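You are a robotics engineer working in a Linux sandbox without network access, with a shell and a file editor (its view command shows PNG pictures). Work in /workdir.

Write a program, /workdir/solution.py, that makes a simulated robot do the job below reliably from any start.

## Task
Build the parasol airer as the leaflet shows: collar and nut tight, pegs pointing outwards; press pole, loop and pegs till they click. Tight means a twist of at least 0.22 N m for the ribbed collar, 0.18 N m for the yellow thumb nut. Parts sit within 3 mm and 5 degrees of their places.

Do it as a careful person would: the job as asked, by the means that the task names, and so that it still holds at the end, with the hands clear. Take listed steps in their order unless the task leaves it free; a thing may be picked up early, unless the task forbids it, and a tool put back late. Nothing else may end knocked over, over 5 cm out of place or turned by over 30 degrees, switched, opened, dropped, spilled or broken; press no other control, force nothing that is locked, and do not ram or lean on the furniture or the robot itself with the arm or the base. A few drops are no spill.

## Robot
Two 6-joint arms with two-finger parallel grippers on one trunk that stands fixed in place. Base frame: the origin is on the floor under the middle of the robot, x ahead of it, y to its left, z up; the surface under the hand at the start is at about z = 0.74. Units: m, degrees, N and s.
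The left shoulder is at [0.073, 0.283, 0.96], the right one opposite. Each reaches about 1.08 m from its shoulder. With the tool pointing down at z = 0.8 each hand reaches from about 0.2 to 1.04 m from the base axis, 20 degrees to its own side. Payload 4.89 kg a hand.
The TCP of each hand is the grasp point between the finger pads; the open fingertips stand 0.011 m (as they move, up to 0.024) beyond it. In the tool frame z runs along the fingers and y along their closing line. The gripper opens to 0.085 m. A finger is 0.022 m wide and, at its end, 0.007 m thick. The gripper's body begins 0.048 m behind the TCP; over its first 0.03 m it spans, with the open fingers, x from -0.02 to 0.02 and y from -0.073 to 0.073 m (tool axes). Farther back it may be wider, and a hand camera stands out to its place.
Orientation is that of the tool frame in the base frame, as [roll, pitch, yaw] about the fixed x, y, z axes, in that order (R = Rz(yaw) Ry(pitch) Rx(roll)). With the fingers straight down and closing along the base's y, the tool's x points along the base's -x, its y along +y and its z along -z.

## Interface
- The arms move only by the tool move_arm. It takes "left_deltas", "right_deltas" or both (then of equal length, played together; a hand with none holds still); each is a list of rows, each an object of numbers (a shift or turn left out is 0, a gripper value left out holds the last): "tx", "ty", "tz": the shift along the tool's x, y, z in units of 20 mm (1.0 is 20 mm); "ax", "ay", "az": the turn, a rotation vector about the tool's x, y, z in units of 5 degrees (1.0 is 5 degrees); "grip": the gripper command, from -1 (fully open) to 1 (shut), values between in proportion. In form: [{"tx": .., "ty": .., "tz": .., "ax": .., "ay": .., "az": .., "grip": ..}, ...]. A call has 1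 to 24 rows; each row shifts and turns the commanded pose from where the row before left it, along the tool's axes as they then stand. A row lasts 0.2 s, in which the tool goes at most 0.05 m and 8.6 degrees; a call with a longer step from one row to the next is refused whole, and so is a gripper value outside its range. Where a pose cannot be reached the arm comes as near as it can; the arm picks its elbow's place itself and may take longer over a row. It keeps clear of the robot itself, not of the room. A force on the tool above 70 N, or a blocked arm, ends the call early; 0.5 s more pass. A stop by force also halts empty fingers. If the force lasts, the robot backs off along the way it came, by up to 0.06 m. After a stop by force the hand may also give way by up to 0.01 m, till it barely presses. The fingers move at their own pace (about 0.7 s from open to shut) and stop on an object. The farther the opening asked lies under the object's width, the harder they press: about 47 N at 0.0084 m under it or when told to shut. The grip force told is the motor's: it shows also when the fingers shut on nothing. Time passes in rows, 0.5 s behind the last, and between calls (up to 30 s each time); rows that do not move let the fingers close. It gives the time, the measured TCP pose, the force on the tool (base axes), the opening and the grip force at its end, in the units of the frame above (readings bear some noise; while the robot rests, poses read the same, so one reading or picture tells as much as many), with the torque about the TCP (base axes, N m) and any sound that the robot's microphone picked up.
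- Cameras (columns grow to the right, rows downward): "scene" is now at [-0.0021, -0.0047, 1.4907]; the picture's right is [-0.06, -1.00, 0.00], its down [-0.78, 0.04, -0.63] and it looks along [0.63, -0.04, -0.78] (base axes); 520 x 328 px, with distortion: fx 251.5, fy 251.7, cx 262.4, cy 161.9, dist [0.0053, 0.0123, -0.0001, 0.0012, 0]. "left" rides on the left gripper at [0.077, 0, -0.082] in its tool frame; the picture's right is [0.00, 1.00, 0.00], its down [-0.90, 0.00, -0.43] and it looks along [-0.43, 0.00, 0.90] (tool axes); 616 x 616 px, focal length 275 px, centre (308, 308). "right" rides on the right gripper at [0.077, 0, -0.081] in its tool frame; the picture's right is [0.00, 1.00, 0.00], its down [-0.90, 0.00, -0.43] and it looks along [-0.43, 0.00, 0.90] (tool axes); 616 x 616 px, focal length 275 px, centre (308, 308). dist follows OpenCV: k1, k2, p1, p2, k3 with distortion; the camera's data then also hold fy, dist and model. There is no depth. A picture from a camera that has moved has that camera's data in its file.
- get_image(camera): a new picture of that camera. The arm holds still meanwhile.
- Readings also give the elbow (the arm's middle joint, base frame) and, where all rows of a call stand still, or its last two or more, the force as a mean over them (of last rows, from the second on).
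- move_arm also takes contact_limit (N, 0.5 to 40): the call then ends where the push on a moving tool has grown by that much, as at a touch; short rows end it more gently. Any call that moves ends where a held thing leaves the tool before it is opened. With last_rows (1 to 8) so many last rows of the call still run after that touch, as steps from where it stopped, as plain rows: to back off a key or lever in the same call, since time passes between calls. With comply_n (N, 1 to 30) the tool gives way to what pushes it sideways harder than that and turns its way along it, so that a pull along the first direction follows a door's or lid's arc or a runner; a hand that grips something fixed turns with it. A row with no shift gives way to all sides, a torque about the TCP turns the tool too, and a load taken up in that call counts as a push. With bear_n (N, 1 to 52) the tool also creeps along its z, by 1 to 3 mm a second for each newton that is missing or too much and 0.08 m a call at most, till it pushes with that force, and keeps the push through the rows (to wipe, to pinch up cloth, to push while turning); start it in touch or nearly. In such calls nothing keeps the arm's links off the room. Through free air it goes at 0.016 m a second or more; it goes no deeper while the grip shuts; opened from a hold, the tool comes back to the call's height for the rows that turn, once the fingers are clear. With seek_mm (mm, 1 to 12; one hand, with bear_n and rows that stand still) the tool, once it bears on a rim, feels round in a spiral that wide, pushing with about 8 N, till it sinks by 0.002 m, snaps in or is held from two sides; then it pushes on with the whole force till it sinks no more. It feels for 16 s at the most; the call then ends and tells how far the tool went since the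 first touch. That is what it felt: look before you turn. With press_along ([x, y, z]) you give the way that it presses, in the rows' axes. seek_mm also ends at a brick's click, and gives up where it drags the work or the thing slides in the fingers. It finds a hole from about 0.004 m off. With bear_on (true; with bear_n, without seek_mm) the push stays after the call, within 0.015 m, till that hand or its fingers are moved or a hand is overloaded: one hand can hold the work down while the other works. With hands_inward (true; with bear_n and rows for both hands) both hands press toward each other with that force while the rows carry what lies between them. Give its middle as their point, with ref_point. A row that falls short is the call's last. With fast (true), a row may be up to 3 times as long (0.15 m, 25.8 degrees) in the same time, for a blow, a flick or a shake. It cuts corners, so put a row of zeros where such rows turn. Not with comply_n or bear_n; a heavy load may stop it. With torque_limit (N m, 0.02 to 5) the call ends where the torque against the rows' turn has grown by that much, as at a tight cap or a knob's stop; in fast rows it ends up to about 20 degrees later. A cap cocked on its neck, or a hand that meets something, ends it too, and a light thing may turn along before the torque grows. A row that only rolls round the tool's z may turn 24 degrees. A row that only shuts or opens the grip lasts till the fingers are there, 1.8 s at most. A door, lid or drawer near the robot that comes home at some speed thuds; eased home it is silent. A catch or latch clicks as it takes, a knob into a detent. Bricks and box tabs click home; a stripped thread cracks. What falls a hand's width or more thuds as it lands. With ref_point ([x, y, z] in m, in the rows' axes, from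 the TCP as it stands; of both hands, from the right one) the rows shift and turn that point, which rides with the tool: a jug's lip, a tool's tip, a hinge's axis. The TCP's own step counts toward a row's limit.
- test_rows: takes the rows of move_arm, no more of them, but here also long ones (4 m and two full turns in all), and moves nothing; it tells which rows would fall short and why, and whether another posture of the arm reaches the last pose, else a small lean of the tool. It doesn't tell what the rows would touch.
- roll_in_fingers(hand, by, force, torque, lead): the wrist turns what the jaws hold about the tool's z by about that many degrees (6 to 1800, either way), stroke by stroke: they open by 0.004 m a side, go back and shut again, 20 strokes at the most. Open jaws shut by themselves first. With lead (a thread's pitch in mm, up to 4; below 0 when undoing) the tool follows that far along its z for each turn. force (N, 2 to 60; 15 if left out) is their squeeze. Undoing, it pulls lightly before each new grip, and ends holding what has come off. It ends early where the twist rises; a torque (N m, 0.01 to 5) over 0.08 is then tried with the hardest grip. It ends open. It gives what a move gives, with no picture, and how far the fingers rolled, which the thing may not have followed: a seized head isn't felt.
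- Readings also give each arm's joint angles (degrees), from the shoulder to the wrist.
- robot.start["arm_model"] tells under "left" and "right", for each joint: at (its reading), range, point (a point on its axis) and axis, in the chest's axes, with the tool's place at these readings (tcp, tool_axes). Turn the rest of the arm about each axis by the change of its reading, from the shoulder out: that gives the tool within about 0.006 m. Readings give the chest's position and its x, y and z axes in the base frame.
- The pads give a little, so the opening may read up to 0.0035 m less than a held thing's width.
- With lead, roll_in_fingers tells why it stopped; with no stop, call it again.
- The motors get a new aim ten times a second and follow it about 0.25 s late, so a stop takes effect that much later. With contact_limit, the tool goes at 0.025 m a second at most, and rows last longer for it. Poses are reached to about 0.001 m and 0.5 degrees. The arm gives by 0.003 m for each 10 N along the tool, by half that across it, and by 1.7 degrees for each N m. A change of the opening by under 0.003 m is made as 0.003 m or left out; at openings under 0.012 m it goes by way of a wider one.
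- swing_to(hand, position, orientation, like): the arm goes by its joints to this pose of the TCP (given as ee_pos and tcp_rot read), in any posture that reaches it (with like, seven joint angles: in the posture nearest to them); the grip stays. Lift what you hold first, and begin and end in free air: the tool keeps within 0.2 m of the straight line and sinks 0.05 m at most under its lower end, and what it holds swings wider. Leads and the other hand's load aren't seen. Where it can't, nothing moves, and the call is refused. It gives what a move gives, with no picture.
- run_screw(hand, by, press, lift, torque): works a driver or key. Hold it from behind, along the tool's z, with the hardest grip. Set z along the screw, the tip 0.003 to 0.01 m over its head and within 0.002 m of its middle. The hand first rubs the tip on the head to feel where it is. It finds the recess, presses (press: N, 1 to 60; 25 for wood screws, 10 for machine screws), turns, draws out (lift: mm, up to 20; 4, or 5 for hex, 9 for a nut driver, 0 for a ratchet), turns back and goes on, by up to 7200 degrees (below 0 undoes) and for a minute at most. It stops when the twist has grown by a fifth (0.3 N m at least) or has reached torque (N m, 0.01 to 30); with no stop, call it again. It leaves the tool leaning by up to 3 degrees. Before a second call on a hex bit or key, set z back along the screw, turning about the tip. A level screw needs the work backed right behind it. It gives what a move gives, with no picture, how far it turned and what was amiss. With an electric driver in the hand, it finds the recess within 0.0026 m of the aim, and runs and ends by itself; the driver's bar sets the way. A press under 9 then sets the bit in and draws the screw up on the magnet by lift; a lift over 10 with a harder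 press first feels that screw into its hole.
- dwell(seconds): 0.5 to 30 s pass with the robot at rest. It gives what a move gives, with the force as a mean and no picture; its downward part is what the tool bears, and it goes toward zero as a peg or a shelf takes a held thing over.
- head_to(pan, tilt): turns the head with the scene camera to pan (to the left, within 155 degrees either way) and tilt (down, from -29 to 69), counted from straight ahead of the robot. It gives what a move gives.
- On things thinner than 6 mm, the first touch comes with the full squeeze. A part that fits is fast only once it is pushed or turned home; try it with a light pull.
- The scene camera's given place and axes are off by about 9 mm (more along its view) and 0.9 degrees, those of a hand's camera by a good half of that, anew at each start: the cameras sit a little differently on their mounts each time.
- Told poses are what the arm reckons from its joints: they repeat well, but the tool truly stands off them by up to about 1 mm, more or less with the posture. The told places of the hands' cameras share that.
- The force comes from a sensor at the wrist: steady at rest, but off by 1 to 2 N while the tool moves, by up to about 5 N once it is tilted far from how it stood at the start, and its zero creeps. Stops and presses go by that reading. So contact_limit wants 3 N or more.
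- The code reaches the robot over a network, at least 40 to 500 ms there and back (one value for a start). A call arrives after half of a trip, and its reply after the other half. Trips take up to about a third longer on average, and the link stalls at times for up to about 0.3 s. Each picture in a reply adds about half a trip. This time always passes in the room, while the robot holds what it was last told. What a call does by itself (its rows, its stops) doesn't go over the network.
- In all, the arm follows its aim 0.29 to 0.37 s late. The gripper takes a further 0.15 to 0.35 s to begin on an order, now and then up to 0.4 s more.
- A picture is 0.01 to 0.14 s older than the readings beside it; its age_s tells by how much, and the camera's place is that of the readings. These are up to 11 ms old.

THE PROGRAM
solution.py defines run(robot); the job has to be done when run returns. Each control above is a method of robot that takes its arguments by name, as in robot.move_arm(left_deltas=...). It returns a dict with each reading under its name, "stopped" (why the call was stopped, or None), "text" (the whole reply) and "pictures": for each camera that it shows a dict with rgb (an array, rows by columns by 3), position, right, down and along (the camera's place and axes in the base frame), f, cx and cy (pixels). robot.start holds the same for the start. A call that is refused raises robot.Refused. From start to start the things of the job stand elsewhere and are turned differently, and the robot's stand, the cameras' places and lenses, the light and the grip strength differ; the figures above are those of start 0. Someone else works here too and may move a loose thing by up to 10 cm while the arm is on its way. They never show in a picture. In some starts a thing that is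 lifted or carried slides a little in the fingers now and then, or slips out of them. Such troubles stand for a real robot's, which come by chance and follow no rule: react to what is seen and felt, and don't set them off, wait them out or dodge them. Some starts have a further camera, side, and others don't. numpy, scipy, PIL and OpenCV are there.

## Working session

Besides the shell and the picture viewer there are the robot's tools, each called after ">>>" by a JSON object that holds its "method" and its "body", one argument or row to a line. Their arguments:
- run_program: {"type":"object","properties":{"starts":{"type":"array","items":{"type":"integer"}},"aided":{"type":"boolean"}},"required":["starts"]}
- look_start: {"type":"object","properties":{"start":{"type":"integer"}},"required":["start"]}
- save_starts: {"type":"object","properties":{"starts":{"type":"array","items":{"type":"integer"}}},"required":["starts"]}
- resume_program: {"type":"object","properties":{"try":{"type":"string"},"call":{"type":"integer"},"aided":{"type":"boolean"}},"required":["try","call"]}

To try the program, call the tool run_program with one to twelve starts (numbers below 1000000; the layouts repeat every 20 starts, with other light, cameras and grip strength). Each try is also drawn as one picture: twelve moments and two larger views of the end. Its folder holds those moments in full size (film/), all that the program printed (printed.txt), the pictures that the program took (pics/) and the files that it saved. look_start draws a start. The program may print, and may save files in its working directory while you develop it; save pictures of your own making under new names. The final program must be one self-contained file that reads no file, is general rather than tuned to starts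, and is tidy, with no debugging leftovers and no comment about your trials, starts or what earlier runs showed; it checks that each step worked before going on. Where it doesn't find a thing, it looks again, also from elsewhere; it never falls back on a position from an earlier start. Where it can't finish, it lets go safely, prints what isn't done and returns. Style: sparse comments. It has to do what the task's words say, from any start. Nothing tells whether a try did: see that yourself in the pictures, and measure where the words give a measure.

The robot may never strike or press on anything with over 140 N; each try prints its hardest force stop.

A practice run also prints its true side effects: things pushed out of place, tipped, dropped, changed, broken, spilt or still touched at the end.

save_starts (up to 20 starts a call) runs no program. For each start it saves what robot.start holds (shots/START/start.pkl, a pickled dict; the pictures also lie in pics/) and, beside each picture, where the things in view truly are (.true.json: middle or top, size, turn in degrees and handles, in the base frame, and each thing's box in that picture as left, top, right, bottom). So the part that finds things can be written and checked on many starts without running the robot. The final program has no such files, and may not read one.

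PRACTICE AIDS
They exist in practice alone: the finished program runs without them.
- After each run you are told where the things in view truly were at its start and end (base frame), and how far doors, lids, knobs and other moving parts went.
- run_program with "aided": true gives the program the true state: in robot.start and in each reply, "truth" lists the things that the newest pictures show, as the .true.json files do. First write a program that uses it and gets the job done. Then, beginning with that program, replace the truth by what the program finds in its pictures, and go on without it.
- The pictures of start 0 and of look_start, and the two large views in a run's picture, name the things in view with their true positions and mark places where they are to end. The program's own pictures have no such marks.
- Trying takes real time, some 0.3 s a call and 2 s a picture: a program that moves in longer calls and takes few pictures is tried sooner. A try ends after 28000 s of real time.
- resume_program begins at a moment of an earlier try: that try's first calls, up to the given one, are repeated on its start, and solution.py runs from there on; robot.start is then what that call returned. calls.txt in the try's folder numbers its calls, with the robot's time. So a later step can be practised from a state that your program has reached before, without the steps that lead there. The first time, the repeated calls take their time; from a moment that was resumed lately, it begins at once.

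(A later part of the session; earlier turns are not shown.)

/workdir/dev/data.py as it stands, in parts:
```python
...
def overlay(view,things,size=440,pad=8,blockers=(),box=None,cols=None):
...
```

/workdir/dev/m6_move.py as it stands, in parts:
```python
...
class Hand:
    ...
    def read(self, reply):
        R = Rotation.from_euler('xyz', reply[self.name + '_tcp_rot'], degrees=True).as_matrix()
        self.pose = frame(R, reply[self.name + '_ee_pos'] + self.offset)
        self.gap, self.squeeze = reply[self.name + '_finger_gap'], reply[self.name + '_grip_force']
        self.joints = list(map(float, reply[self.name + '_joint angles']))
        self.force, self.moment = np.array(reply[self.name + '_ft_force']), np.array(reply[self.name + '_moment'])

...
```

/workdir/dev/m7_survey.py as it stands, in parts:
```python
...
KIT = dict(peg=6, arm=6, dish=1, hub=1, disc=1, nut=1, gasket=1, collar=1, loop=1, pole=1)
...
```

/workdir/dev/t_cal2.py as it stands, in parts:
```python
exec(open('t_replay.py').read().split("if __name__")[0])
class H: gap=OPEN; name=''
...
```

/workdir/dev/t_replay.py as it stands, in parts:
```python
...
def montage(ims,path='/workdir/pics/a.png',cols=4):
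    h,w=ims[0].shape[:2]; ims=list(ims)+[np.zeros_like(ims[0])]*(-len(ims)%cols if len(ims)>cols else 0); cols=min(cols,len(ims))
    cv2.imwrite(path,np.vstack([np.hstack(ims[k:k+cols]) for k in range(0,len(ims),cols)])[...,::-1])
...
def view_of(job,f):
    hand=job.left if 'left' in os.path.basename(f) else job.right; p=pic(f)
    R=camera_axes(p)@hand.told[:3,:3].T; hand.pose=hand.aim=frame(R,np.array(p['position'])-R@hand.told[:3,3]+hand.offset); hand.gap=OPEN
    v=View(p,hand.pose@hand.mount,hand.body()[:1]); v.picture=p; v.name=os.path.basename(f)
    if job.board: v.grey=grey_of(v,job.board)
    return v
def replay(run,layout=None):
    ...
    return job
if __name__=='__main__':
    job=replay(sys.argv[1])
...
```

View /workdir/pics/a.png

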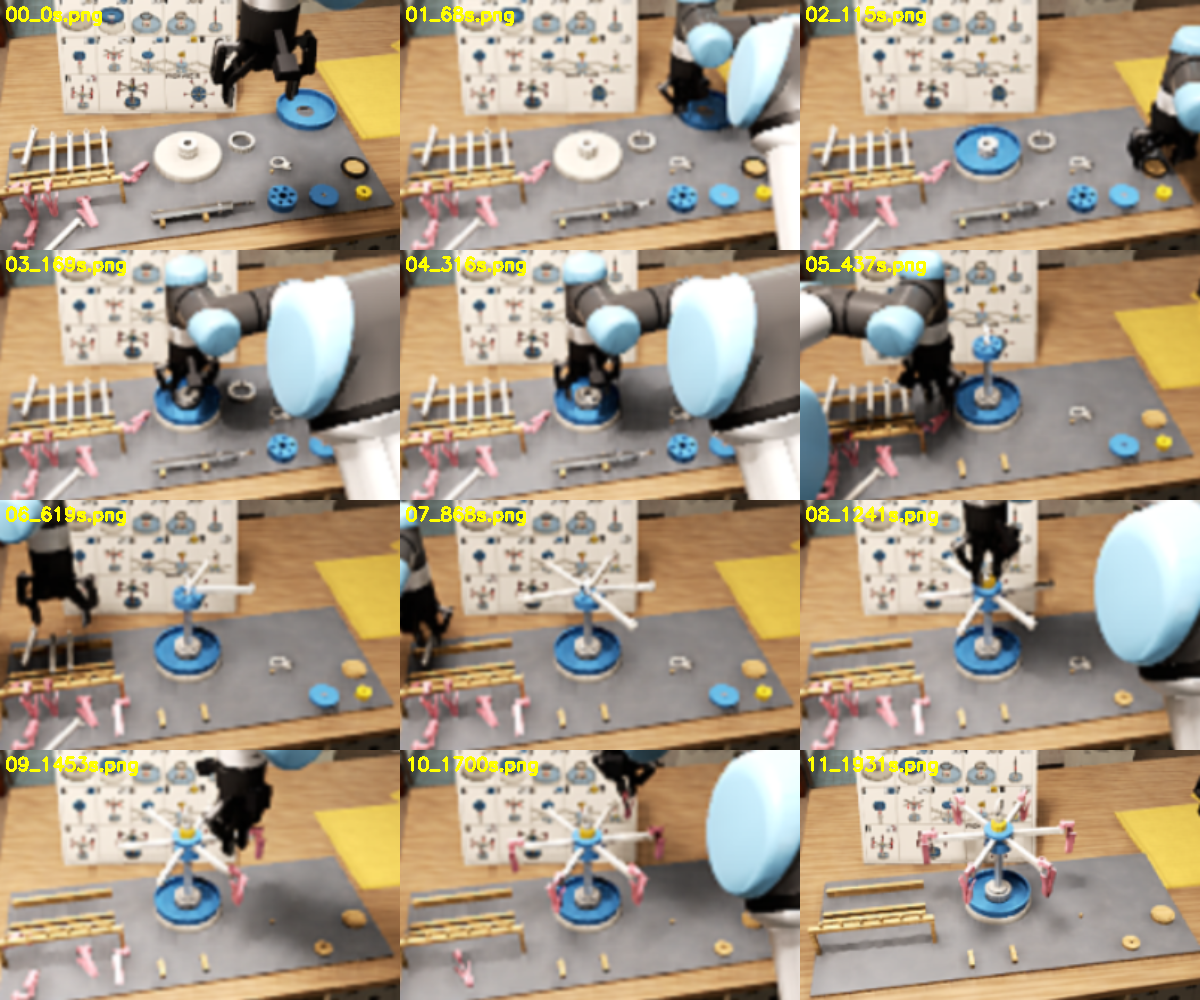

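```bash
cd /workdir/runs/051_start105; awk '$2>1690' calls.txt | awk '{printf "%s:%s:%s ", $1,$2,substr($4,1,1)}'; echo; ls pics/*.png | tail -36 | tr '\n' ' '; python3 - <<'E'
import cv2,glob,numpy as np
fs=sorted(glob.glob('pics/*.png'))[-30:]
cr=[cv2.putText(cv2.resize(np.ascontiguousarray(cv2.imread(f)[::-1,::-1]),(250,250),interpolation=cv2.INTER_AREA),f[5:-4],(5,20),0,.6,(0,255,255),2) for f in fs]
cv2.imwrite('/workdir/pics/a.png',np.vstack([np.hstack(cr[k:k+6]) for k in range(0,30,6)]))
E
```

```text
605:1691.0:m 606:1693.9:m 607:1699.8:m 608:1700.3:g 609:1702.7:m 610:1703.0:g 611:1705.2:m 612:1707.8:m 613:1709.1:s 614:1710.6:m 615:1712.2:m 616:1713.7:m 617:1715.2:m 618:1716.8:m 619:1718.1:s 620:1719.6:m 621:1721.7:m 622:1725.5:m 623:1728.0:m 624:1729.3:s 625:1731.3:m 626:1731.7:g 627:1735.8:m 628:1737.8:m 629:1741.8:m 630:1747.2:m 631:1747.6:g 632:1754.8:m 633:1756.9:m 634:1758.2:s 635:1759.8:m 636:1761.2:s 637:1762.9:m 638:1765.0:m 639:1767.2:m 640:1769.3:m 641:1769.8:g 642:1772.1:m 643:1772.5:g 644:1775.3:m 645:1775.7:g 646:1780.8:m 647:1781.2:g 648:1783.9:m 649:1784.4:g 650:1817.1:m 651:1817.6:g 652:1819.9:m 653:1820.3:g 654:1823.1:m 655:1823.5:g 656:1827.9:m 657:1828.3:g 658:1831.0:m 659:1831.5:g 660:1839.6:m 661:1842.2:m 662:1842.6:g 663:1846.8:m 664:1848.7:m 665:1851.4:m 666:1857.4:m 667:1857.8:g 668:1861.8:m 669:1863.2:s 670:1864.9:m 671:1865.3:g 672:1867.5:m 673:1867.9:g 674:1871.9:m 675:1874.0:m 676:1875.7:m 677:1877.9:m 678:1881.0:m 679:1886.7:m 680:1887.1:g 681:1889.5:m 682:1890.0:g 683:1892.2:m 684:1894.8:m 685:1896.1:s 686:1897.6:m 687:1899.1:m 688:1900.7:m 689:1902.2:m 690:1903.7:m 691:1905.2:m 692:1906.7:m 693:1908.2:m 694:1909.5:s 695:1911.2:m 696:1913.4:m 697:1916.6:m 698:1918.9:m 699:1919.3:g 700:1922.5:m 701:1922.9:g 702:1931.1:m 
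pics/596_left.png pics/599_right.png pics/601_right.png pics/608_right.png pics/610_right.png pics/632_left.png pics/634_left.png pics/636_left.png pics/638_left.png pics/640_left.png pics/644_left.png pics/649_left.png pics/652_right.png pics/654_right.png pics/662_right.png pics/664_right.png pics/680_left.png pics/685_left.png pics/695_left.png pics/697_left.png pics/699_left.png pics/701_left.png pics/703_left.png pics/706_left.png pics/708_left.png pics/710_left.png pics/712_left.png pics/714_left.png pics/717_left.png pics/722_left.png pics/726_right.png pics/728_right.png pics/735_right.png pics/737_right.png pics/755_right.png pics/757_right.png 
```

View /workdir/pics/a.png

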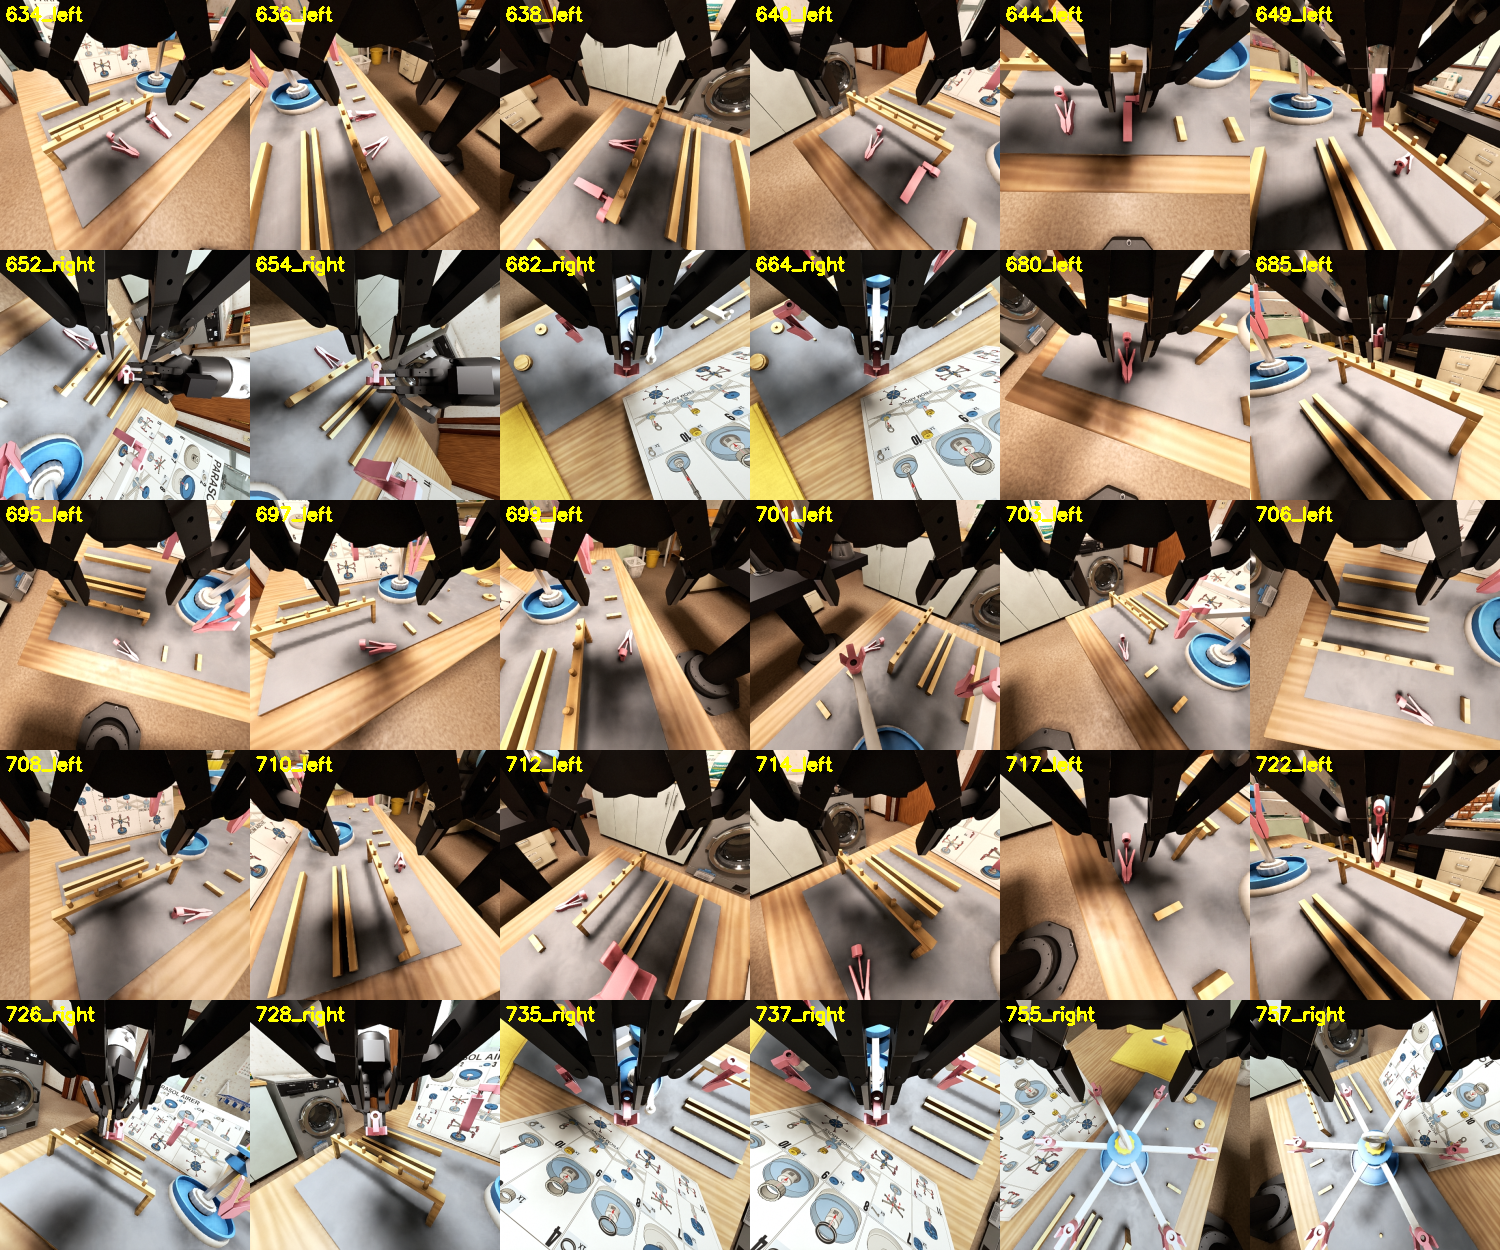

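```bash
cd /workdir/dev; cat m9_handle.py
```

```text
from m8_grasp import *


# ---------------------------------------------------------------- planning how to take a part

def cheapest(options):
    return sorted((o for o in options if o[0] < np.inf), key=lambda o: o[0])


def varied(holds):
    """The best few of the holds at each place on the part."""
    places = {}
    for hold in holds:
        places.setdefault(tuple(np.round(hold.grasp.pose[:3, 3] / 0.02)), []).append(hold)
    return [hold for group in places.values() for hold in best_holds(group, 2, 20)]


class Planner(Survey):
    def wary(self, holds):
        """Adds a cost to holds that are like one that has failed."""
        for hold, (hand, tool) in itertools.product(holds, self.failed):
            if hold.hand is hand and norm(hold.tool[:3, 3] - tool[:3, 3]) < 0.008 and np.abs(hold.tool - tool).max() < 0.25:
                hold.cost += 1.2
        return holds

    def picks(self, thing, also=(), without=(), fitting=False):
        thing.grasps = thing.grasps or ([] if fitting else found_grasps(thing))
        room = Room(self.things(thing, *without) + list(also), self.board)
        grasps = FITTING[thing.kind] + ([] if fitting or thing.kind == 'dish' else thing.grasps)
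        if thing.kind == 'gasket' and abs(thing.pose[2, 2]) < 0.98:  # it may be wedged, and a light grip would slide off
            grasps = [] if fitting else BY_WALL
        return self.wary(pick_holds(self.hands, thing, room, grasps))

    def fits(self, goals):
        room = Room(self.things(), self.board)
        return self.wary([Hold(hand, g, goal, room, PLAY_OUT, g.cost + goal.cost, goal.hover)
                          for hand in self.hands for goal in goals for g in FITTING[goal.kind]])

    def plan(self, things, goals):
        """The holds in turn that bring one of the things to one of the goals most easily, or None."""
        fitting, fits, others = [p for thing in things for p in self.picks(thing, fitting=True)], self.fits(goals), None
        for _ in range(6):
            cost, way = self.direct(fitting, fits)
            if cost > 4.5:
                others = others or [self.picks(thing) for thing in things]
                good = [p for holds in others for hand in self.hands for p in varied([h for h in holds if h.hand is hand])]
                way = self.passed(good, fits, cost) or way
            if way is None or (way[0].is_reachable() and way[-1].is_reachable()):
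                return way
        return None

    def direct(self, picks, fits):
        alike, best = {}, (np.inf, None)
        for f in fits:
            alike.setdefault((f.hand, f.grasp), []).append(f)
        for cost, p, f in cheapest((p.cost + f.cost, p, f) for p in picks for f in alike.get((p.hand, p.grasp), ()))[:1500]:
            if cost > best[0]:
                break
            if p.check() and f.check():
                best = min(best, (p.cost + f.cost + apart(p.tool, f.tool)[1] / 900, [p, f]), key=lambda way: way[0])
        return best

    def passed(self, picks, fits, limit=np.inf):
        """The best way that passes the part from one hand to the other, if it costs less than limit."""
        best, agree, met = None, {}, {}
        for cost, p, f in cheapest((p.cost + f.cost + 1.5, p, f) for p in picks for f in fits if f.hand is not p.hand)[:8000]:
            if cost > limit or len(met) > 25:
                break
            if (p.grasp, f.grasp) not in agree:
                agree[p.grasp, f.grasp] = grips_agree(p.grasp, f.grasp)
            if agree[p.grasp, f.grasp] and f.check() and p.cost + f.cost + 1.5 < limit:
                if (p, f.grasp) not in met:
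                    met[p, f.grasp] = self.meeting(p, f)
                if met[p, f.grasp]:
                    best, limit = [p, *met[p, f.grasp], f], p.cost + f.cost + 1.5
        return best

    def meeting(self, giving, taking):
        room = giving.room
        spots = [(4 * z + 0.3 * (y < 0), apply(self.board.pose, (-0.06, y, z))) for y in (0.24, -0.24) for z in (0.1, 0.15, 0.2, 0.27)]
        for _, pose in meetings(giving.hand, giving.grasp, taking.hand, taking.grasp, spots)[:80]:
            give, take = holds = [Hold(h.hand, h.grasp, giving.part.at(pose), room, ()) for h in (giving, taking)]
            if any(np.abs(h.tool - tool).max() < 0.03 for h in holds for _, tool in self.failed):
                continue
            if room.gap_to(give.part) > 0.015 and all(room.clearance(h.hand, h.tool @ shift(0, 0, -back), h.grasp.width + 0.014) > 0.012
                                                      for h in holds for back in (0, BACK_OFF)):
                a, b = (h.hand.links(h.tool)[0] for h in holds)
                if np.min(norm(a[:, None, :3] - b[:, :3]) - a[:, None, 3] - b[:, 3]) > 0.04:
                    give.opening, take.opening = (h.grasp.width + 0.014 for h in holds)
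                    return holds
        return None

    def resting_place(self, hand, grasp, thing):
        """A hold that lays a part down where there is most room about it."""
        room = Room(self.things(thing), self.board)
        spots = apply(self.board.pose, lifted(np.mgrid[-0.15:0.08:0.02, -0.34:0.35:0.02].reshape(2, -1).T, 0))
        flat = cKDTree(room.points[::5, :2])
        space = np.minimum(flat.query(spots[:, :2])[0], norm(spots - self.built[0].pose[:3, 3]) - 0.19)
        space = np.minimum(space, 0.07) - [0.03 * any(awkwardness(h, pointing_down(p + (0.04, 0, 0.06))) == np.inf for h in self.hands) for p in spots]
        rests, odds = resting(thing.shape)
        hanging = frame((pointing_down((0, 0, 0)) @ inv(grasp.pose))[:3, :3]) @ shift(-thing.shape.middle)
        lowest = apply(hanging, np.vstack([thing.shape.hull, apply(grasp.pose, gripper(grasp.width).hull)]))[:, 2].min()
        ways = [(0.01 * angle(T[2, :3], thing.pose[2, :3]), T) for T in rests[odds > 0.04]] + [(3, shift(0, 0, -lowest) @ hanging)]
        carry, holds = norm((spots - thing.middle)[:, :2]), []
        cleared = norm((spots[:, None] - [thing.middle, *self.cleared[-3:]])[..., :2]).min(1)
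        carry += (cleared < 0.1) + 2 * (cleared < 0.07)
        best = np.argsort(0.02 * norm(spots[:, :2] - (0.3, 0)) + 0.025 * carry - space)[:12:2]
        for k, (cost, T), yaw in itertools.product(best, ways, range(0, 360, 30)):
            part = thing.at(shift(spots[k] + 2 * MM * Z) @ turn(Z, yaw) @ T)
            if part.pose[2, :3] @ grasp.pose[:3, 2] < -0.4:
                P = apply(part.pose, part.shape.points[::40])[:, :2]
                near, under = flat.query(P)[0].min(), max(0.2 - norm(P - self.built[0].pose[:2, 3]).min(), 0)
                if near > 0.008:
                    holds.append(Hold(hand, grasp, part, room, PLAY_IN, cost + carry[k] + 20 * under - 40 * min(near, 0.05)))
        return first_reachable(self.wary(holds))

    def aside(self, thing, tangled=()):
        """The holds that take a thing and lay it down elsewhere, or None; it may brush the tangled things as it comes out."""
        picks = self.picks(thing)
        if tangled:
            picks, room = best_holds(picks, 30), Room(self.things(thing, *tangled), self.board)
            for pick in picks:
                pick.room = room
        for pick in itertools.islice(reachable(picks), 5):
            lay = self.resting_place(pick.hand, pick.grasp, thing)
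            if lay:
                return [pick, lay]
        return None

    def hardship(self, thing, also, without):
        costs = [hold.cost for hold in best_holds(self.picks(thing, also, without), 6)]
        return np.mean(costs + [6] * (6 - len(costs)))

    def pushing(self, thing, limit, without, tangled=()):
        """A touch beside a thing and the shift that pushes it to where its hardship is least and under limit, or None."""
        whole, room = Room(self.things(), self.board), Room(self.things(thing, *tangled), self.board)

        def margins(way):
            return np.array([room.gap_to(t.at(shift(way + MM * Z) @ t.pose)) for t in (thing, *tangled)])
        need, options = np.minimum(margins(0), 0) - 0.5 * MM, []
        along = heading(thing.pose[:3, np.argmax(np.ptp(thing.shape.hull, axis=0))])
        for direction in lifted(circle(1, 12, along), 0):
            grasps = [g for g in touches(thing, direction) if not whole.surely_blocks(thing.pose @ g.pose, 0)]
            holds = best_holds(self.wary([Hold(hand, g, thing, whole, (0,), g.cost) for hand in self.hands for g in grasps]), 10, 60)
            for steps in range(1, 17):
                way = 0.008 * steps * direction
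                moved = thing.at(shift(way) @ thing.pose)
                holds = [h for h in holds if room.clearance(h.hand, shift(way + RUN_UP * direction) @ h.tool, 0) > 1.5 * MM]
                if (not holds or np.any(margins(way) < need)
                        or any(self.board.distance(np.array([t.middle + way, t.middle])) @ (1, -1) > 0.01 for t in (thing, *tangled))):
                    break
                if steps in (2, 4, 7, 11, 16):
                    moved.grasps = thing.grasps
                    hardship = self.hardship(moved, [], [thing, *without])
                    if hardship < limit:
                        options.append([hardship + holds[0].cost / 3 + steps / 20 + self.random.random() / 2, holds, way, moved])
        for option in cheapest(options)[:8]:
            if first_reachable(self.picks(option[3], [], [thing, *without])):
                option[0] -= 5
        return next(((hold, way) for _, holds, way, _ in cheapest(options) for hold in holds[:3]
                     if all(Route(hold.hand, room, 0, None).leads_out(shift(k * way) @ hold.tool @ shift(0, 0, -BACK_OFF)) for k in (0, 1))), None)

    def neighbours(self, thing, within=np.inf):
        points = apply(thing.pose, thing.shape.points[::9])
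        near = cheapest((t.distance(points).min(), t) for t in self.loose if t is not thing and norm(t.middle - thing.middle) < 0.17)
        return [t for gap, t in near if gap < within]

    def blockers(self, thing):
        """The loose things that keep the fingers from a thing."""
        near = self.neighbours(thing)
        hold = near and first_reachable(self.picks(thing, without=near))
        if not hold:
            return []
        poses = [hold.tool @ shift(0, 0, -back) for back in (0, 0.02, BACK_OFF)] + [hold.lift()]
        return [t for t in near if any(Room([t], self.board).clearance(hold.hand, T, hold.opening) < 0.7 * MM for T in poses)] or near[:2]
```

```bash
cd /workdir/dev; cat mA_carry.py
```

```text
from m9_handle import *


# ---------------------------------------------------------------- picking, passing and laying down

class Handling(Planner):
    @contextlib.contextmanager
    def trying(self, hold):
        """Remembers a hold with which something went wrong."""
        try:
            yield hold.hand
        except Trouble:
            self.failed.append((hold.hand, hold.tool))
            raise

    def back_off(self, hand, gap=None):
        if gap is not None:
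            hand.load = None
            self.grip(hand, gap)
        self.line(hand, hand.pose @ shift(0, 0, -BACK_OFF))

    def close_lightly(self, hand, gap):
        """Closes till the pads just touch, since squeezed rubber folds and drops; says whether they do."""
        width = gap + 0.75 * MM
        for _ in range(12):
            self.grip(hand, gap)
            if hand.squeeze < 1.3 and hand.gap < width + 0.25 * MM:
                return True
            if hand.squeeze < 1.3:
                gap -= 0.35 * MM
            else:
                width, gap = hand.gap, gap + (0.3 * hand.squeeze - 0.2) * MM
            self.grip(hand, gap + 0.005)
        return False

    def close_on(self, hold):
        hand, kind = hold.hand, hold.part.kind
        soft = kind == 'gasket' and hold.grasp.width > 0.02
        closed = self.close_lightly(hand, hold.grasp.width - 1.6 * MM) if soft else self.grip(hand, 0)
        if not closed or not max(0.002, hold.grasp.width - 0.007) < hand.gap < hold.grasp.width + 0.005:
            self.back_off(hand, hold.opening)
            raise Trouble(f'the fingers did not close on the {kind}')
        hand.load = hold.load()

    def approach(self, hand, T):
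        """Goes to a grasp from behind, feeling for what may be in the way."""
        poses = self.track(hand, [T @ shift(0, 0, -0.018)], 0.012, 8) + [T @ shift(0, 0, -k * 0.003) for k in range(5, -1, -1)]
        if self.play({hand: poses}, contact_limit=10)['stopped'] and apart(hand.pose, T)[0] > 0.003:
            self.back_off(hand)
            raise Trouble('the fingers met something on their way in')

    def come_to(self, hold):
        ready = hold.tool @ shift(0, 0, -BACK_OFF)
        self.make_room(hold.hand, hold.tool, ready)
        self.travel(hold.hand, ready, hold.opening)

    def pick(self, hold):
        thing, self.spot = hold.part, hold.part.middle
        with self.trying(hold) as hand:
            self.come_to(hold)
            view, others = self.snap(hand), self.things(thing)
            seen = fit([view], thing, slack((1.5, 1.5, 0.3), (1, 1, 3)), others)
            log('pre', thing.kind, difference(thing.pose, seen.pose, self.board.pose, thing.middle), '%.2f %.0f' % (seen.support, seen.seen))
            draw(self, 'pre_' + thing.kind, view, [seen])
            if thing.kind in REVERSED and seen.seen > 40:
                turned = fit([view], seen.at(seen.pose @ REVERSED[thing.kind]), slack(1.5, 2), others, searches=3)
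                log('reversed %.2f' % turned.support)
                if turned.support > max(seen.support + 0.06, 0.33) and turned.seen > 0.9 * seen.seen:
                    thing.pose = turned.pose
                    raise Trouble(f'the {thing.kind} lies the other way round')
            contact = apply(hold.tool, fingertip(hold.grasp.width) * Z)
            change = apply(seen.pose @ inv(thing.pose), contact) - contact
            if seen.seen > 40 and (seen.support < 0.33 or norm(change) > 0.004 or apart(seen.pose, thing.pose)[1] > 8):
                thing.merit = 0
                raise Trouble(f'the {thing.kind} is not where it was')
            self.approach(hand, shift(change) @ hold.tool)
            self.close_on(hold)
            self.loose.remove(thing)
            way = [shift(change) @ T for T in hold.way_out]
            on_airer = thing.middle[2] > self.board.pose[2, 3] + 0.14
            if self.line(hand, *way, step=0.008, contact_limit=32 if on_airer or hold.grasp in BY_WALL else 12)['stopped']:
                self.line(hand, shift(change + 2 * MM * Z) @ hold.tool, step=0.008, contact_limit=8)
                self.back_off(hand, hold.opening)
                raise Trouble(f'the {thing.kind} is caught on something')

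    def see_load(self, hand, earlier=(), doubt=1):
        """Finds the held part in a new view of the hand's camera and in earlier ones; returns it and the new view."""
        view = self.snap(hand)
        views = [v.moved_to(view.pose, self.things()) for v in (view, *earlier)]
        held, pivot = hand.held()[0], apply(hand.pose, (fingertip(hand.gap) - 0.007) * Z)
        spread = slack((1.5, 0.4, 1), (1.5, 3, 1.5), hand.pose) * doubt
        seen = best_fit(views, held, spread, pivot=pivot, margin=0.11)
        if seen.support < 0.5:
            seen = clearly_better(best_fit(views, held, 3 * spread, pivot=pivot, searches=3), seen)
        log('held', held.kind, difference(held.pose, seen.pose, hand.pose, pivot), '%.2f %.0f' % (seen.support, seen.seen))
        draw(self, 'held_' + held.kind, view, [seen])
        if hand.gap < 0.002 or (seen.seen > 40 and seen.support < (0.33 if held.kind == 'gasket' else 0.25)):
            raise Trouble(f'the {held.kind} is not held as it was')
        hand.load = seen.at(inv(hand.pose) @ seen.pose)
        return seen, view

    def hand_over(self, give, take):
        with self.trying(give) as giver:
            self.make_room(giver, give.tool)
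            self.travel(giver, give.tool)
            self.spot = give.part.middle
        seen, _ = self.see_load(giver, doubt=1.5)
        with self.trying(take) as taker:
            room, grasp, views = self.room(taker), seen.pose @ take.grasp.pose, []
            sides = (grasp @ turn(axis, side) @ shift(0, 0, -0.07) for side in (28, -28, 15, -15) for axis in (X, Y))
            for pose in [T for T in sides if room.clearance(taker, T, take.opening) > 0.01][:1] + [grasp @ shift(0, 0, -0.04)]:
                self.travel(taker, pose, take.opening, room)
                views.append(self.snap(taker))
            again = best_fit(views, seen, slack(2.5, 2.5, grasp), pivot=grasp[:3, 3])
            log('taker sees', len(views), difference(seen.pose, again.pose, taker.pose, grasp[:3, 3]), '%.2f' % again.support)
            draw(self, 'take0', views[0], [again]), draw(self, 'take', views[-1], [again])
            if again.support < 0.3:
                raise Trouble(f'the {seen.kind} is not held out as it should be')
            self.approach(taker, again.pose @ take.grasp.pose)
            self.close_on(take)
        self.back_off(giver, give.opening)

    def fetch(self, holds):
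        log('plan', holds[0].part.kind, rel(self, holds[0].part.pose), ' | '.join('%s %.2f w%.0f o%.0f %s' % (h.hand.name, h.cost, h.grasp.width * 1000, h.opening * 1000, rel(self, h.tool)) for h in holds))
        self.pick(holds[0])
        if len(holds) > 2:
            self.hand_over(*holds[1:3])
        return holds[-1]

    def lay_down(self, hold):
        with self.trying(hold) as hand:
            self.make_room(hand, hold.tool)
            self.travel(hand, hold.lift())
            self.spot = hold.part.middle
            self.line(hand, shift(0, 0, -MM) @ hold.tool, step=0.006, contact_limit=5)
        self.back_off(hand, hold.opening)
        hold.part.merit = 0.5
        self.loose.append(hold.part)

    def push(self, hold, way):
        log('push', hold.part.kind, rel(self, hold.part.pose), v1(way, 1000), hold.hand.name, rel(self, hold.tool))
        self.spot = hold.part.middle
        with self.trying(hold) as hand:
            self.come_to(hold)
            self.approach(hand, hold.tool)
            self.line(hand, shift(way + RUN_UP * unit(way)) @ hold.tool, step=0.006, contact_limit=8)
            way = np.clip((hand.pose - hold.tool)[:3, 3] @ unit(way) - RUN_UP, 0, None) * unit(way)
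            self.line(hand, shift(way) @ hold.tool)
            self.back_off(hand)
        hold.part.pose = shift(way) @ hold.part.pose

    def put_away(self, hand):
        hold = self.resting_place(hand, Grasp(inv(hand.load.pose), hand.gap, 0, True), hand.held()[0])
        if hold:
            self.lay_down(hold)

    def put_down_here(self, hand):
        held = hand.held()[0]
        drop, self.spot = apply(held.pose, held.shape.hull)[:, 2].min() - self.board.pose[2, 3], held.middle
        self.line(hand, shift(0, 0, -max(drop, MM)) @ hand.aim, step=0.006, contact_limit=5)
        self.back_off(hand, min(hand.gap + 0.008, OPEN))

    def free_hands(self):
        """Lays down what the hands still hold; returns the spots where things may now lie."""
        spots = [self.spot]
        for hand, put in itertools.product(self.hands, (self.put_away, self.put_away, self.put_down_here)):
            if hand.load and (hand.gap < 0.002 or (hand.squeeze < 10 and hand.load.kind != 'gasket')):
                hand.load = None
            if hand.load:
                with contextlib.suppress(Trouble):
                    put(hand)
                spots += [] if self.spot is spots[-1] else [self.spot]
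        return spots[::-1]
```

```bash
cd /workdir/dev; cat > t.py <<'E'
exec(open('t_replay.py').read().split("if __name__")[0])
KIT.clear(); job=replay('051_start105'); ims=[]
for n in ('644_left','680_left','685_left','695_left','697_left','706_left'):
    v=view_of(job,job.dir+'/pics/%s.json'%n)
    ims.append(overlay(v,[job.fixed[0],job.board,job.built[0]],size=480,box=(308,308,308)))
montage(ims,cols=3)
E
python3 t.py
```

```text
tries left ['0.52', '0.51', '0.51', '0.52', '0.51', '0.51', '0.51'] 0.515
tries right ['0.48', '0.48', '0.47', '0.47', '0.39', '0.48', '0.47'] 0.485
```

View /workdir/pics/a.png

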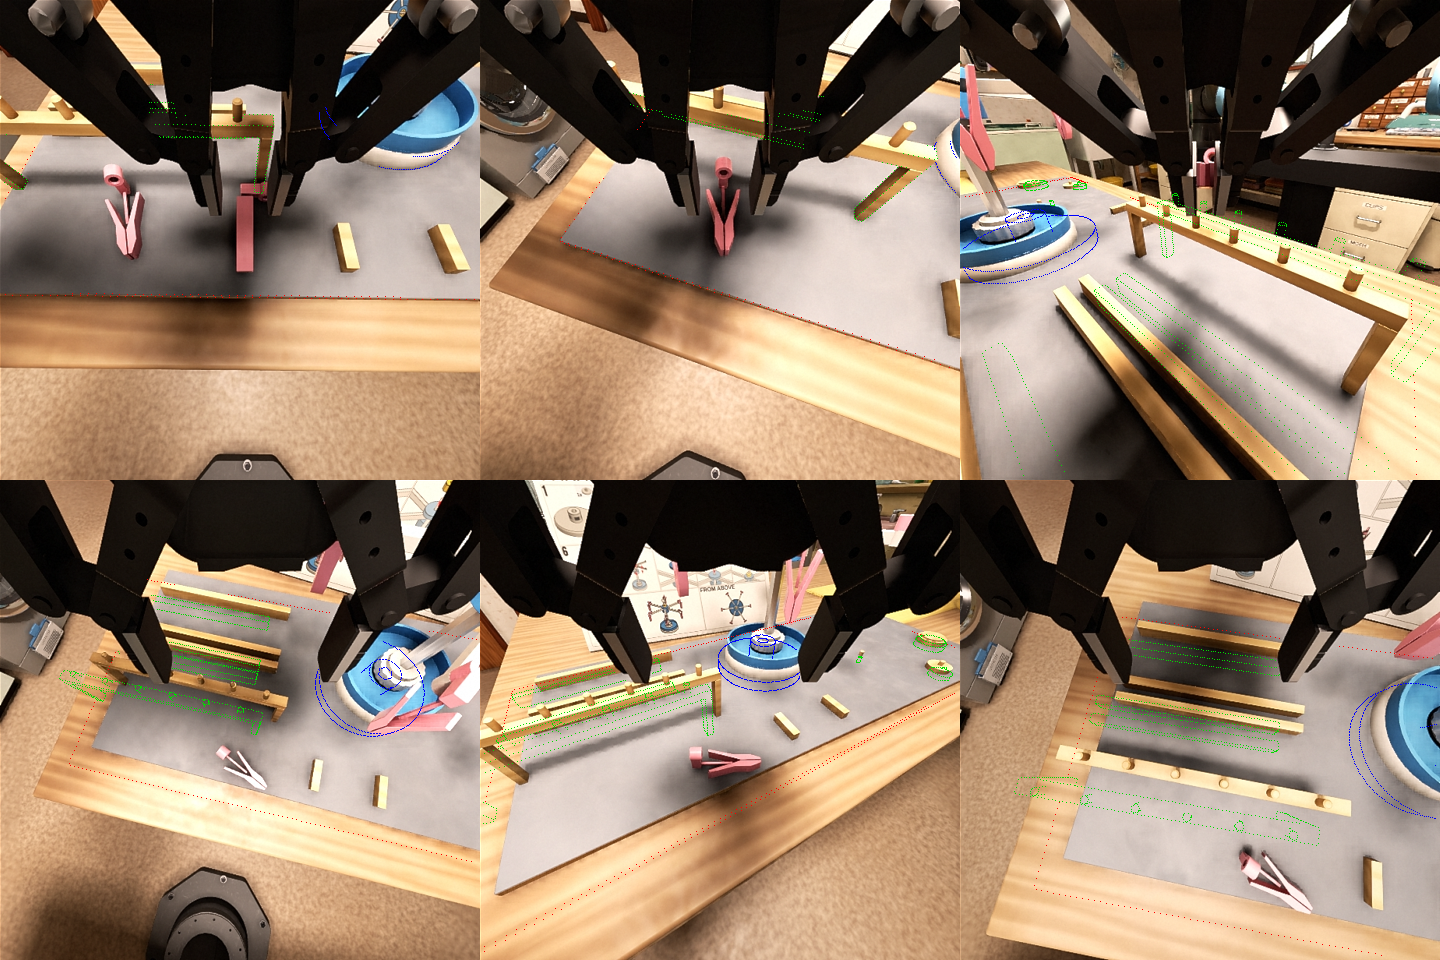

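```bash
cd /workdir/dev; sed -n 1,140p m8_grasp.py; grep -n "def eased" -A8 m1_geom.py;  grep -n "def between" -A22 m1_geom.py
```

```text
from m7_survey import *


# ---------------------------------------------------------------- ways to hold the parts

class Grasp:
    """The tool's pose in a part's axes, the part's width there, and what speaks against holding it so."""

    def __init__(self, pose, width, cost, clear=None):
        self.pose, self.width, self.cost, self.clear = pose, width, cost, clear

    def spares(self, shape):
        """Whether the pads alone touch the part."""
        if self.clear is None:
            P = apply(inv(self.pose), shape.points)
            self.clear = min(gripper(min(self.width + gap, OPEN)).distance(P).min() for gap in (0.005, 0.016)) > 1.5 * MM
        return self.clear


def pinches(points, closing, width, depths, tilts=(0,), spins=(0,), cost=lambda point, tilt, camera: 0):
    """Grasps from above whose fingertips pass a point by a depth (mm), the approach tilted about the closing line."""
    grasps = []
    for point, tilt, depth, side, spin in itertools.product(points, tilts, depths, (1, -1), spins):
        z = rotvec(closing * np.radians(tilt)) @ -Z
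        pose = axes(z, side * closing, np.array(point) * MM + z * (depth * MM - fingertip(width * MM)))
        grasps.append(Grasp(turn(Z, spin) @ pose, width * MM, 0.15 * depths.index(depth) + cost(point, tilt, pose[:3, 0]), True))
    return grasps


def across(width, height, depths, step=15):
    return pinches([(0, 0, height / 2)], Y, width, depths, spins=range(0, 180, step))


TILTS = (0, 20, -20, 40, -40)
FITTING = dict(
    dish=pinches([(0, 69.4, 12)], Y, 3.6, (6, 3), spins=range(0, 360, 15)),
    gasket=across(57.4, 4.7, (4.5, 1.2)), collar=across(58.5, 15.8, (5, 2)), hub=across(57.4, 22.2, (3, 0), 10),
    disc=across(57, 8.8, (3.4, 2)), nut=across(31.5, 14, (4.5, 2)),
    pole=pinches([(0, 0, z) for z in (60, 75, 90, 105)], X, 16, (6, 3, 0), (45, -45, 55, -55), (0, 60, 120),
                 lambda point, tilt, camera: abs(point[2] - 100) / 40),
    arm=pinches([(x, 0, 5.75) for x in range(14, 95, 8)], Y, 10, (7, 4, 2), TILTS,
                cost=lambda point, tilt, camera: abs(point[0] - 18) / 40 + abs(tilt) / 60 + 0.8 * (camera[0] > 0)),
    peg=pinches([(3, 0, 6)], Y, 13.6, (4.5, 3), TILTS, cost=lambda point, tilt, camera: abs(tilt) / 60 + 0.5 * (camera[0] > 0)),
    loop=pinches([(0, 0, 29.5)], Y, 5.8, (12, 8, 4), TILTS[:3], cost=lambda point, tilt, camera: abs(tilt) / 15))
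BY_WALL = [Grasp(shift(0, 0, 2.35 * MM) @ turn(X, flip) @ turn(Z, spin) @ shift(0, 24.4 * MM, 0) @ turn(X, skew) @ g.pose, g.width, g.cost + abs(skew) / 20, True)
           for g in pinches([(0, 0, 0)], Y, 8.5, (1.5, 3)) for flip in (0, 180) for spin in range(0, 360, 15) for skew in (0, 12, -12, 24, -24)]


def found_grasps(thing):
    """Grasps on a part as it lies, wherever two opposite faces of it can meet the pads."""
    shape, upward, grasps = thing.shape, thing.pose[2, :3], []
    spins = (0, 90) if thing.kind in ('arm', 'peg') else (0, 60, 120) if thing.kind == 'pole' else range(0, 180, 30)
    for face, skew, tilt in itertools.product([Z] + [turn(Z, spin)[:3, 0] for spin in spins], (0, 13, -13, 26, -26), TILTS + (55, -55)):
        level = unit(cross(face, upward))
        closing = rotvec(level * np.radians(skew)) @ face
        if abs(face @ upward) > 0.9 or abs(closing @ upward) > 0.6:
            continue
        widest = 0.018 if thing.kind == 'peg' and abs(face[1]) > 0.5 else 0.078
        T = axes(rotvec(closing * np.radians(tilt)) @ cross(closing, level), closing)
        Q = np.column_stack([shape.points @ T[:3, :3], shape.skin[:, 3:] @ face, shape.points @ face])
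        for x in np.arange(Q[:, 0].min() - 0.001, Q[:, 0].max() + 0.001, max(0.003, np.ptp(Q[:, 0]) / 22)):
            slab = Q[np.abs(Q[:, 0] - x) < 0.012]
            for tip in slab[:, 2].min() + np.array([5, 7.5, 10, 13, 17]) * MM:
                outer = slab[slab[:, 2] < tip + 0.5 * MM]
                q = outer[(outer[:, 2] < tip - 2.2 * MM) & (np.abs(outer[:, 0] - x) < 0.009)]
                if len(q) < 4 or np.ptp(q[:, 4]) < np.ptp(outer[:, 4]) - 0.3 * MM:
                    continue
                low, high = outer[:, 1].min(), outer[:, 1].max()
                sides = (q[:, 1] < low + 1.3 * MM) & (q[:, 3] < -0.85), (q[:, 1] > high - 1.3 * MM) & (q[:, 3] > 0.85)
                a, b = (q[side, 0] for side in sides)
                touch, width = min(len(a), len(b)) * shape.spacing ** 2, high - low
                if touch > 15 and 0.003 < width < widest and max(a.min(), b.min()) < min(a.max(), b.max()) + 0.1 * width:
                    pose = T @ shift(x, (low + high) / 2, tip - fingertip(width))
                    cost = (skew / 15) ** 2 + max(0, 1 - touch / 110) + ((np.r_[a, b].mean() - x) / 0.007) ** 2 + 0.8 * (width > 0.07)
                    if thing.kind == 'loop':  # fingertips ride over round wire unless they reach well past its middle
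                        cost += max(0, 4.4 - min(tip - q[side, 2].mean() for side in sides) / MM) / 1.5
                    grasps += [Grasp(pose @ turn(Z, side), width, cost) for side in (0, 180)]
    return grasps


def touches(thing, direction):
    """Shut fingertips set beside a part as it lies, to push it in a direction."""
    T = axes(Z, cross(Z, direction), apply(thing.pose, thing.shape.points.mean(0)))
    P, grasps = apply(inv(T) @ thing.pose, thing.shape.points), []
    for yaw, lean, offset in itertools.product(range(0, 360, 45), (0, 20, -20), (0, 6, -6, 14, -14, 28, -28)):
        pose = pointing_down((0, offset * MM, 0), yaw, lean) @ shift(0, 0, -fingertip(0))
        G = apply(pose, gripper(0).points)
        rise = P[:, 2].min() + 2.5 * MM - G[:, 2].min()
        G = G[G[:, 2] + rise < max(P[:, 2].max(), P[:, 2].min() + 6 * MM)]
        met = P[(P[:, 1] > G[:, 1].min()) & (P[:, 1] < G[:, 1].max())]
        if len(met) and np.ptp(met[:, 1]) > 4 * MM:
            first = met[met[:, 0] < met[:, 0].min() + 1.5 * MM].mean(0)
            cost = abs(first[1]) / 0.015 + abs(first[1] - offset * MM) / 0.01 + abs(lean) / 40
            grasps.append(Grasp(inv(thing.pose) @ T @ shift(first[0] - G[:, 0].max() - RUN_UP, 0, rise) @ pose, 0, cost, True))
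    return grasps


BACK_OFF, RUN_UP = 0.05, 0.005
PLAY_IN, PLAY_OUT = (16, 11, 7), (10, 6)


def awkwardness(hand, T):
    q = hand.arm.solve(T)
    if q['leeway'] < LEEWAY:
        return np.inf
    wrist = 0.3 * (q['roll'] / 150) ** 4 + 0.3 * ((q['bend'] - 90) / 60) ** 4 + 0.5 * (q['pitch'] / 100) ** 4
    return (angle(T[:3, 2], -Z) / 50) ** 2 + wrist + max(0, 1 - q['leeway'] / 20)


class Hold:
    """A hand with a grasp on a part that is at a pose in a room; its opening is known once it has been checked."""

    def __init__(self, hand, grasp, part, room, plays, cost=0.0, rise=0.0):
        self.hand, self.grasp, self.part, self.room, self.plays, self.rise = hand, grasp, part, room, plays, rise
        self.tool, self.opening, self.way_out, self.checked = part.pose @ grasp.pose, None, None, False
        self.cost = cost + awkwardness(hand, self.tool)

    def check(self):
        """Finds the widest opening that leaves room about the fingers, and adds a cost for tightness."""
        if not self.checked:
            self.checked, best = True, np.inf
            shut = self.room.clearance(self.hand, self.tool, self.grasp.width) if self.grasp.spares(self.part.shape) else 0
            if self.rise and shut > 0.7 * MM:
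                shut = min(shut, *(self.room.clearance(self.hand, shift(0, 0, self.rise * k) @ self.tool, self.grasp.width) for k in (0.5, 1)))
            for k, play in enumerate(self.plays):
                gap, least = min(self.grasp.width + play * MM, OPEN), shut
                for back in (0, 0.012, 0.03, BACK_OFF):
                    if least > 0.7 * MM:
                        least = min(least, self.room.clearance(self.hand, self.tool @ shift(0, 0, -back), gap))
                cost = 0.3 * k + 0.3 * max(0, 3 - least / MM)
                if least > 0.7 * MM and cost < best:
                    self.opening, best = gap, cost
                if best <= 0.3 * (k + 1):
                    break
            self.cost += best
        return self.cost < np.inf

    def load(self):
        return self.part.at(inv(self.grasp.pose))

150:def eased(steps):
151-    """Shares of a way that is so many full steps long, with a soft start and a softer end."""
152-    for n in itertools.count(1):
153-        k = np.arange(n)
154-        pace = np.minimum(np.minimum(0.45 * (k + 1), 0.12 * (n - k) ** 1.6), 1)
155-        if pace.sum() >= steps:
156-            return np.cumsum(pace) / pace.sum()
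157-
158-
139:    def between(self, A, B):
140-        """The straight way from A to B as a function of its share, with its length and turn; the wrist rolls within its range."""
141-        tip = log_rot(swing(A[:3, 2], B[:3, 2]))
142-        spin = heading(((rotvec(tip) @ A[:3, :3]).T @ B[:3, :3])[:, 0])
143-        spin += 360 * np.round((self.solve(A)['roll'] - self.solve(B)['roll'] - spin) / 360)
144-
145-        def pose(s):
146-            return frame(rotvec(tip * s) @ A[:3, :3] @ rotvec(Z * np.radians(spin * s)), A[:3, 3] + s * (B[:3, 3] - A[:3, 3]))
147-        return pose, norm(B[:3, 3] - A[:3, 3]), np.hypot(np.degrees(norm(tip)), spin)
148-
149-
150-def eased(steps):
151-    """Shares of a way that is so many full steps long, with a soft start and a softer end."""
152-    for n in itertools.count(1):
153-        k = np.arange(n)
154-        pace = np.minimum(np.minimum(0.45 * (k + 1), 0.12 * (n - k) ** 1.6), 1)
155-        if pace.sum() >= steps:
156-            return np.cumsum(pace) / pace.sum()
157-
158-
159-def rows_along(T, poses):
160-    rows = []
161-    for P in poses:
```

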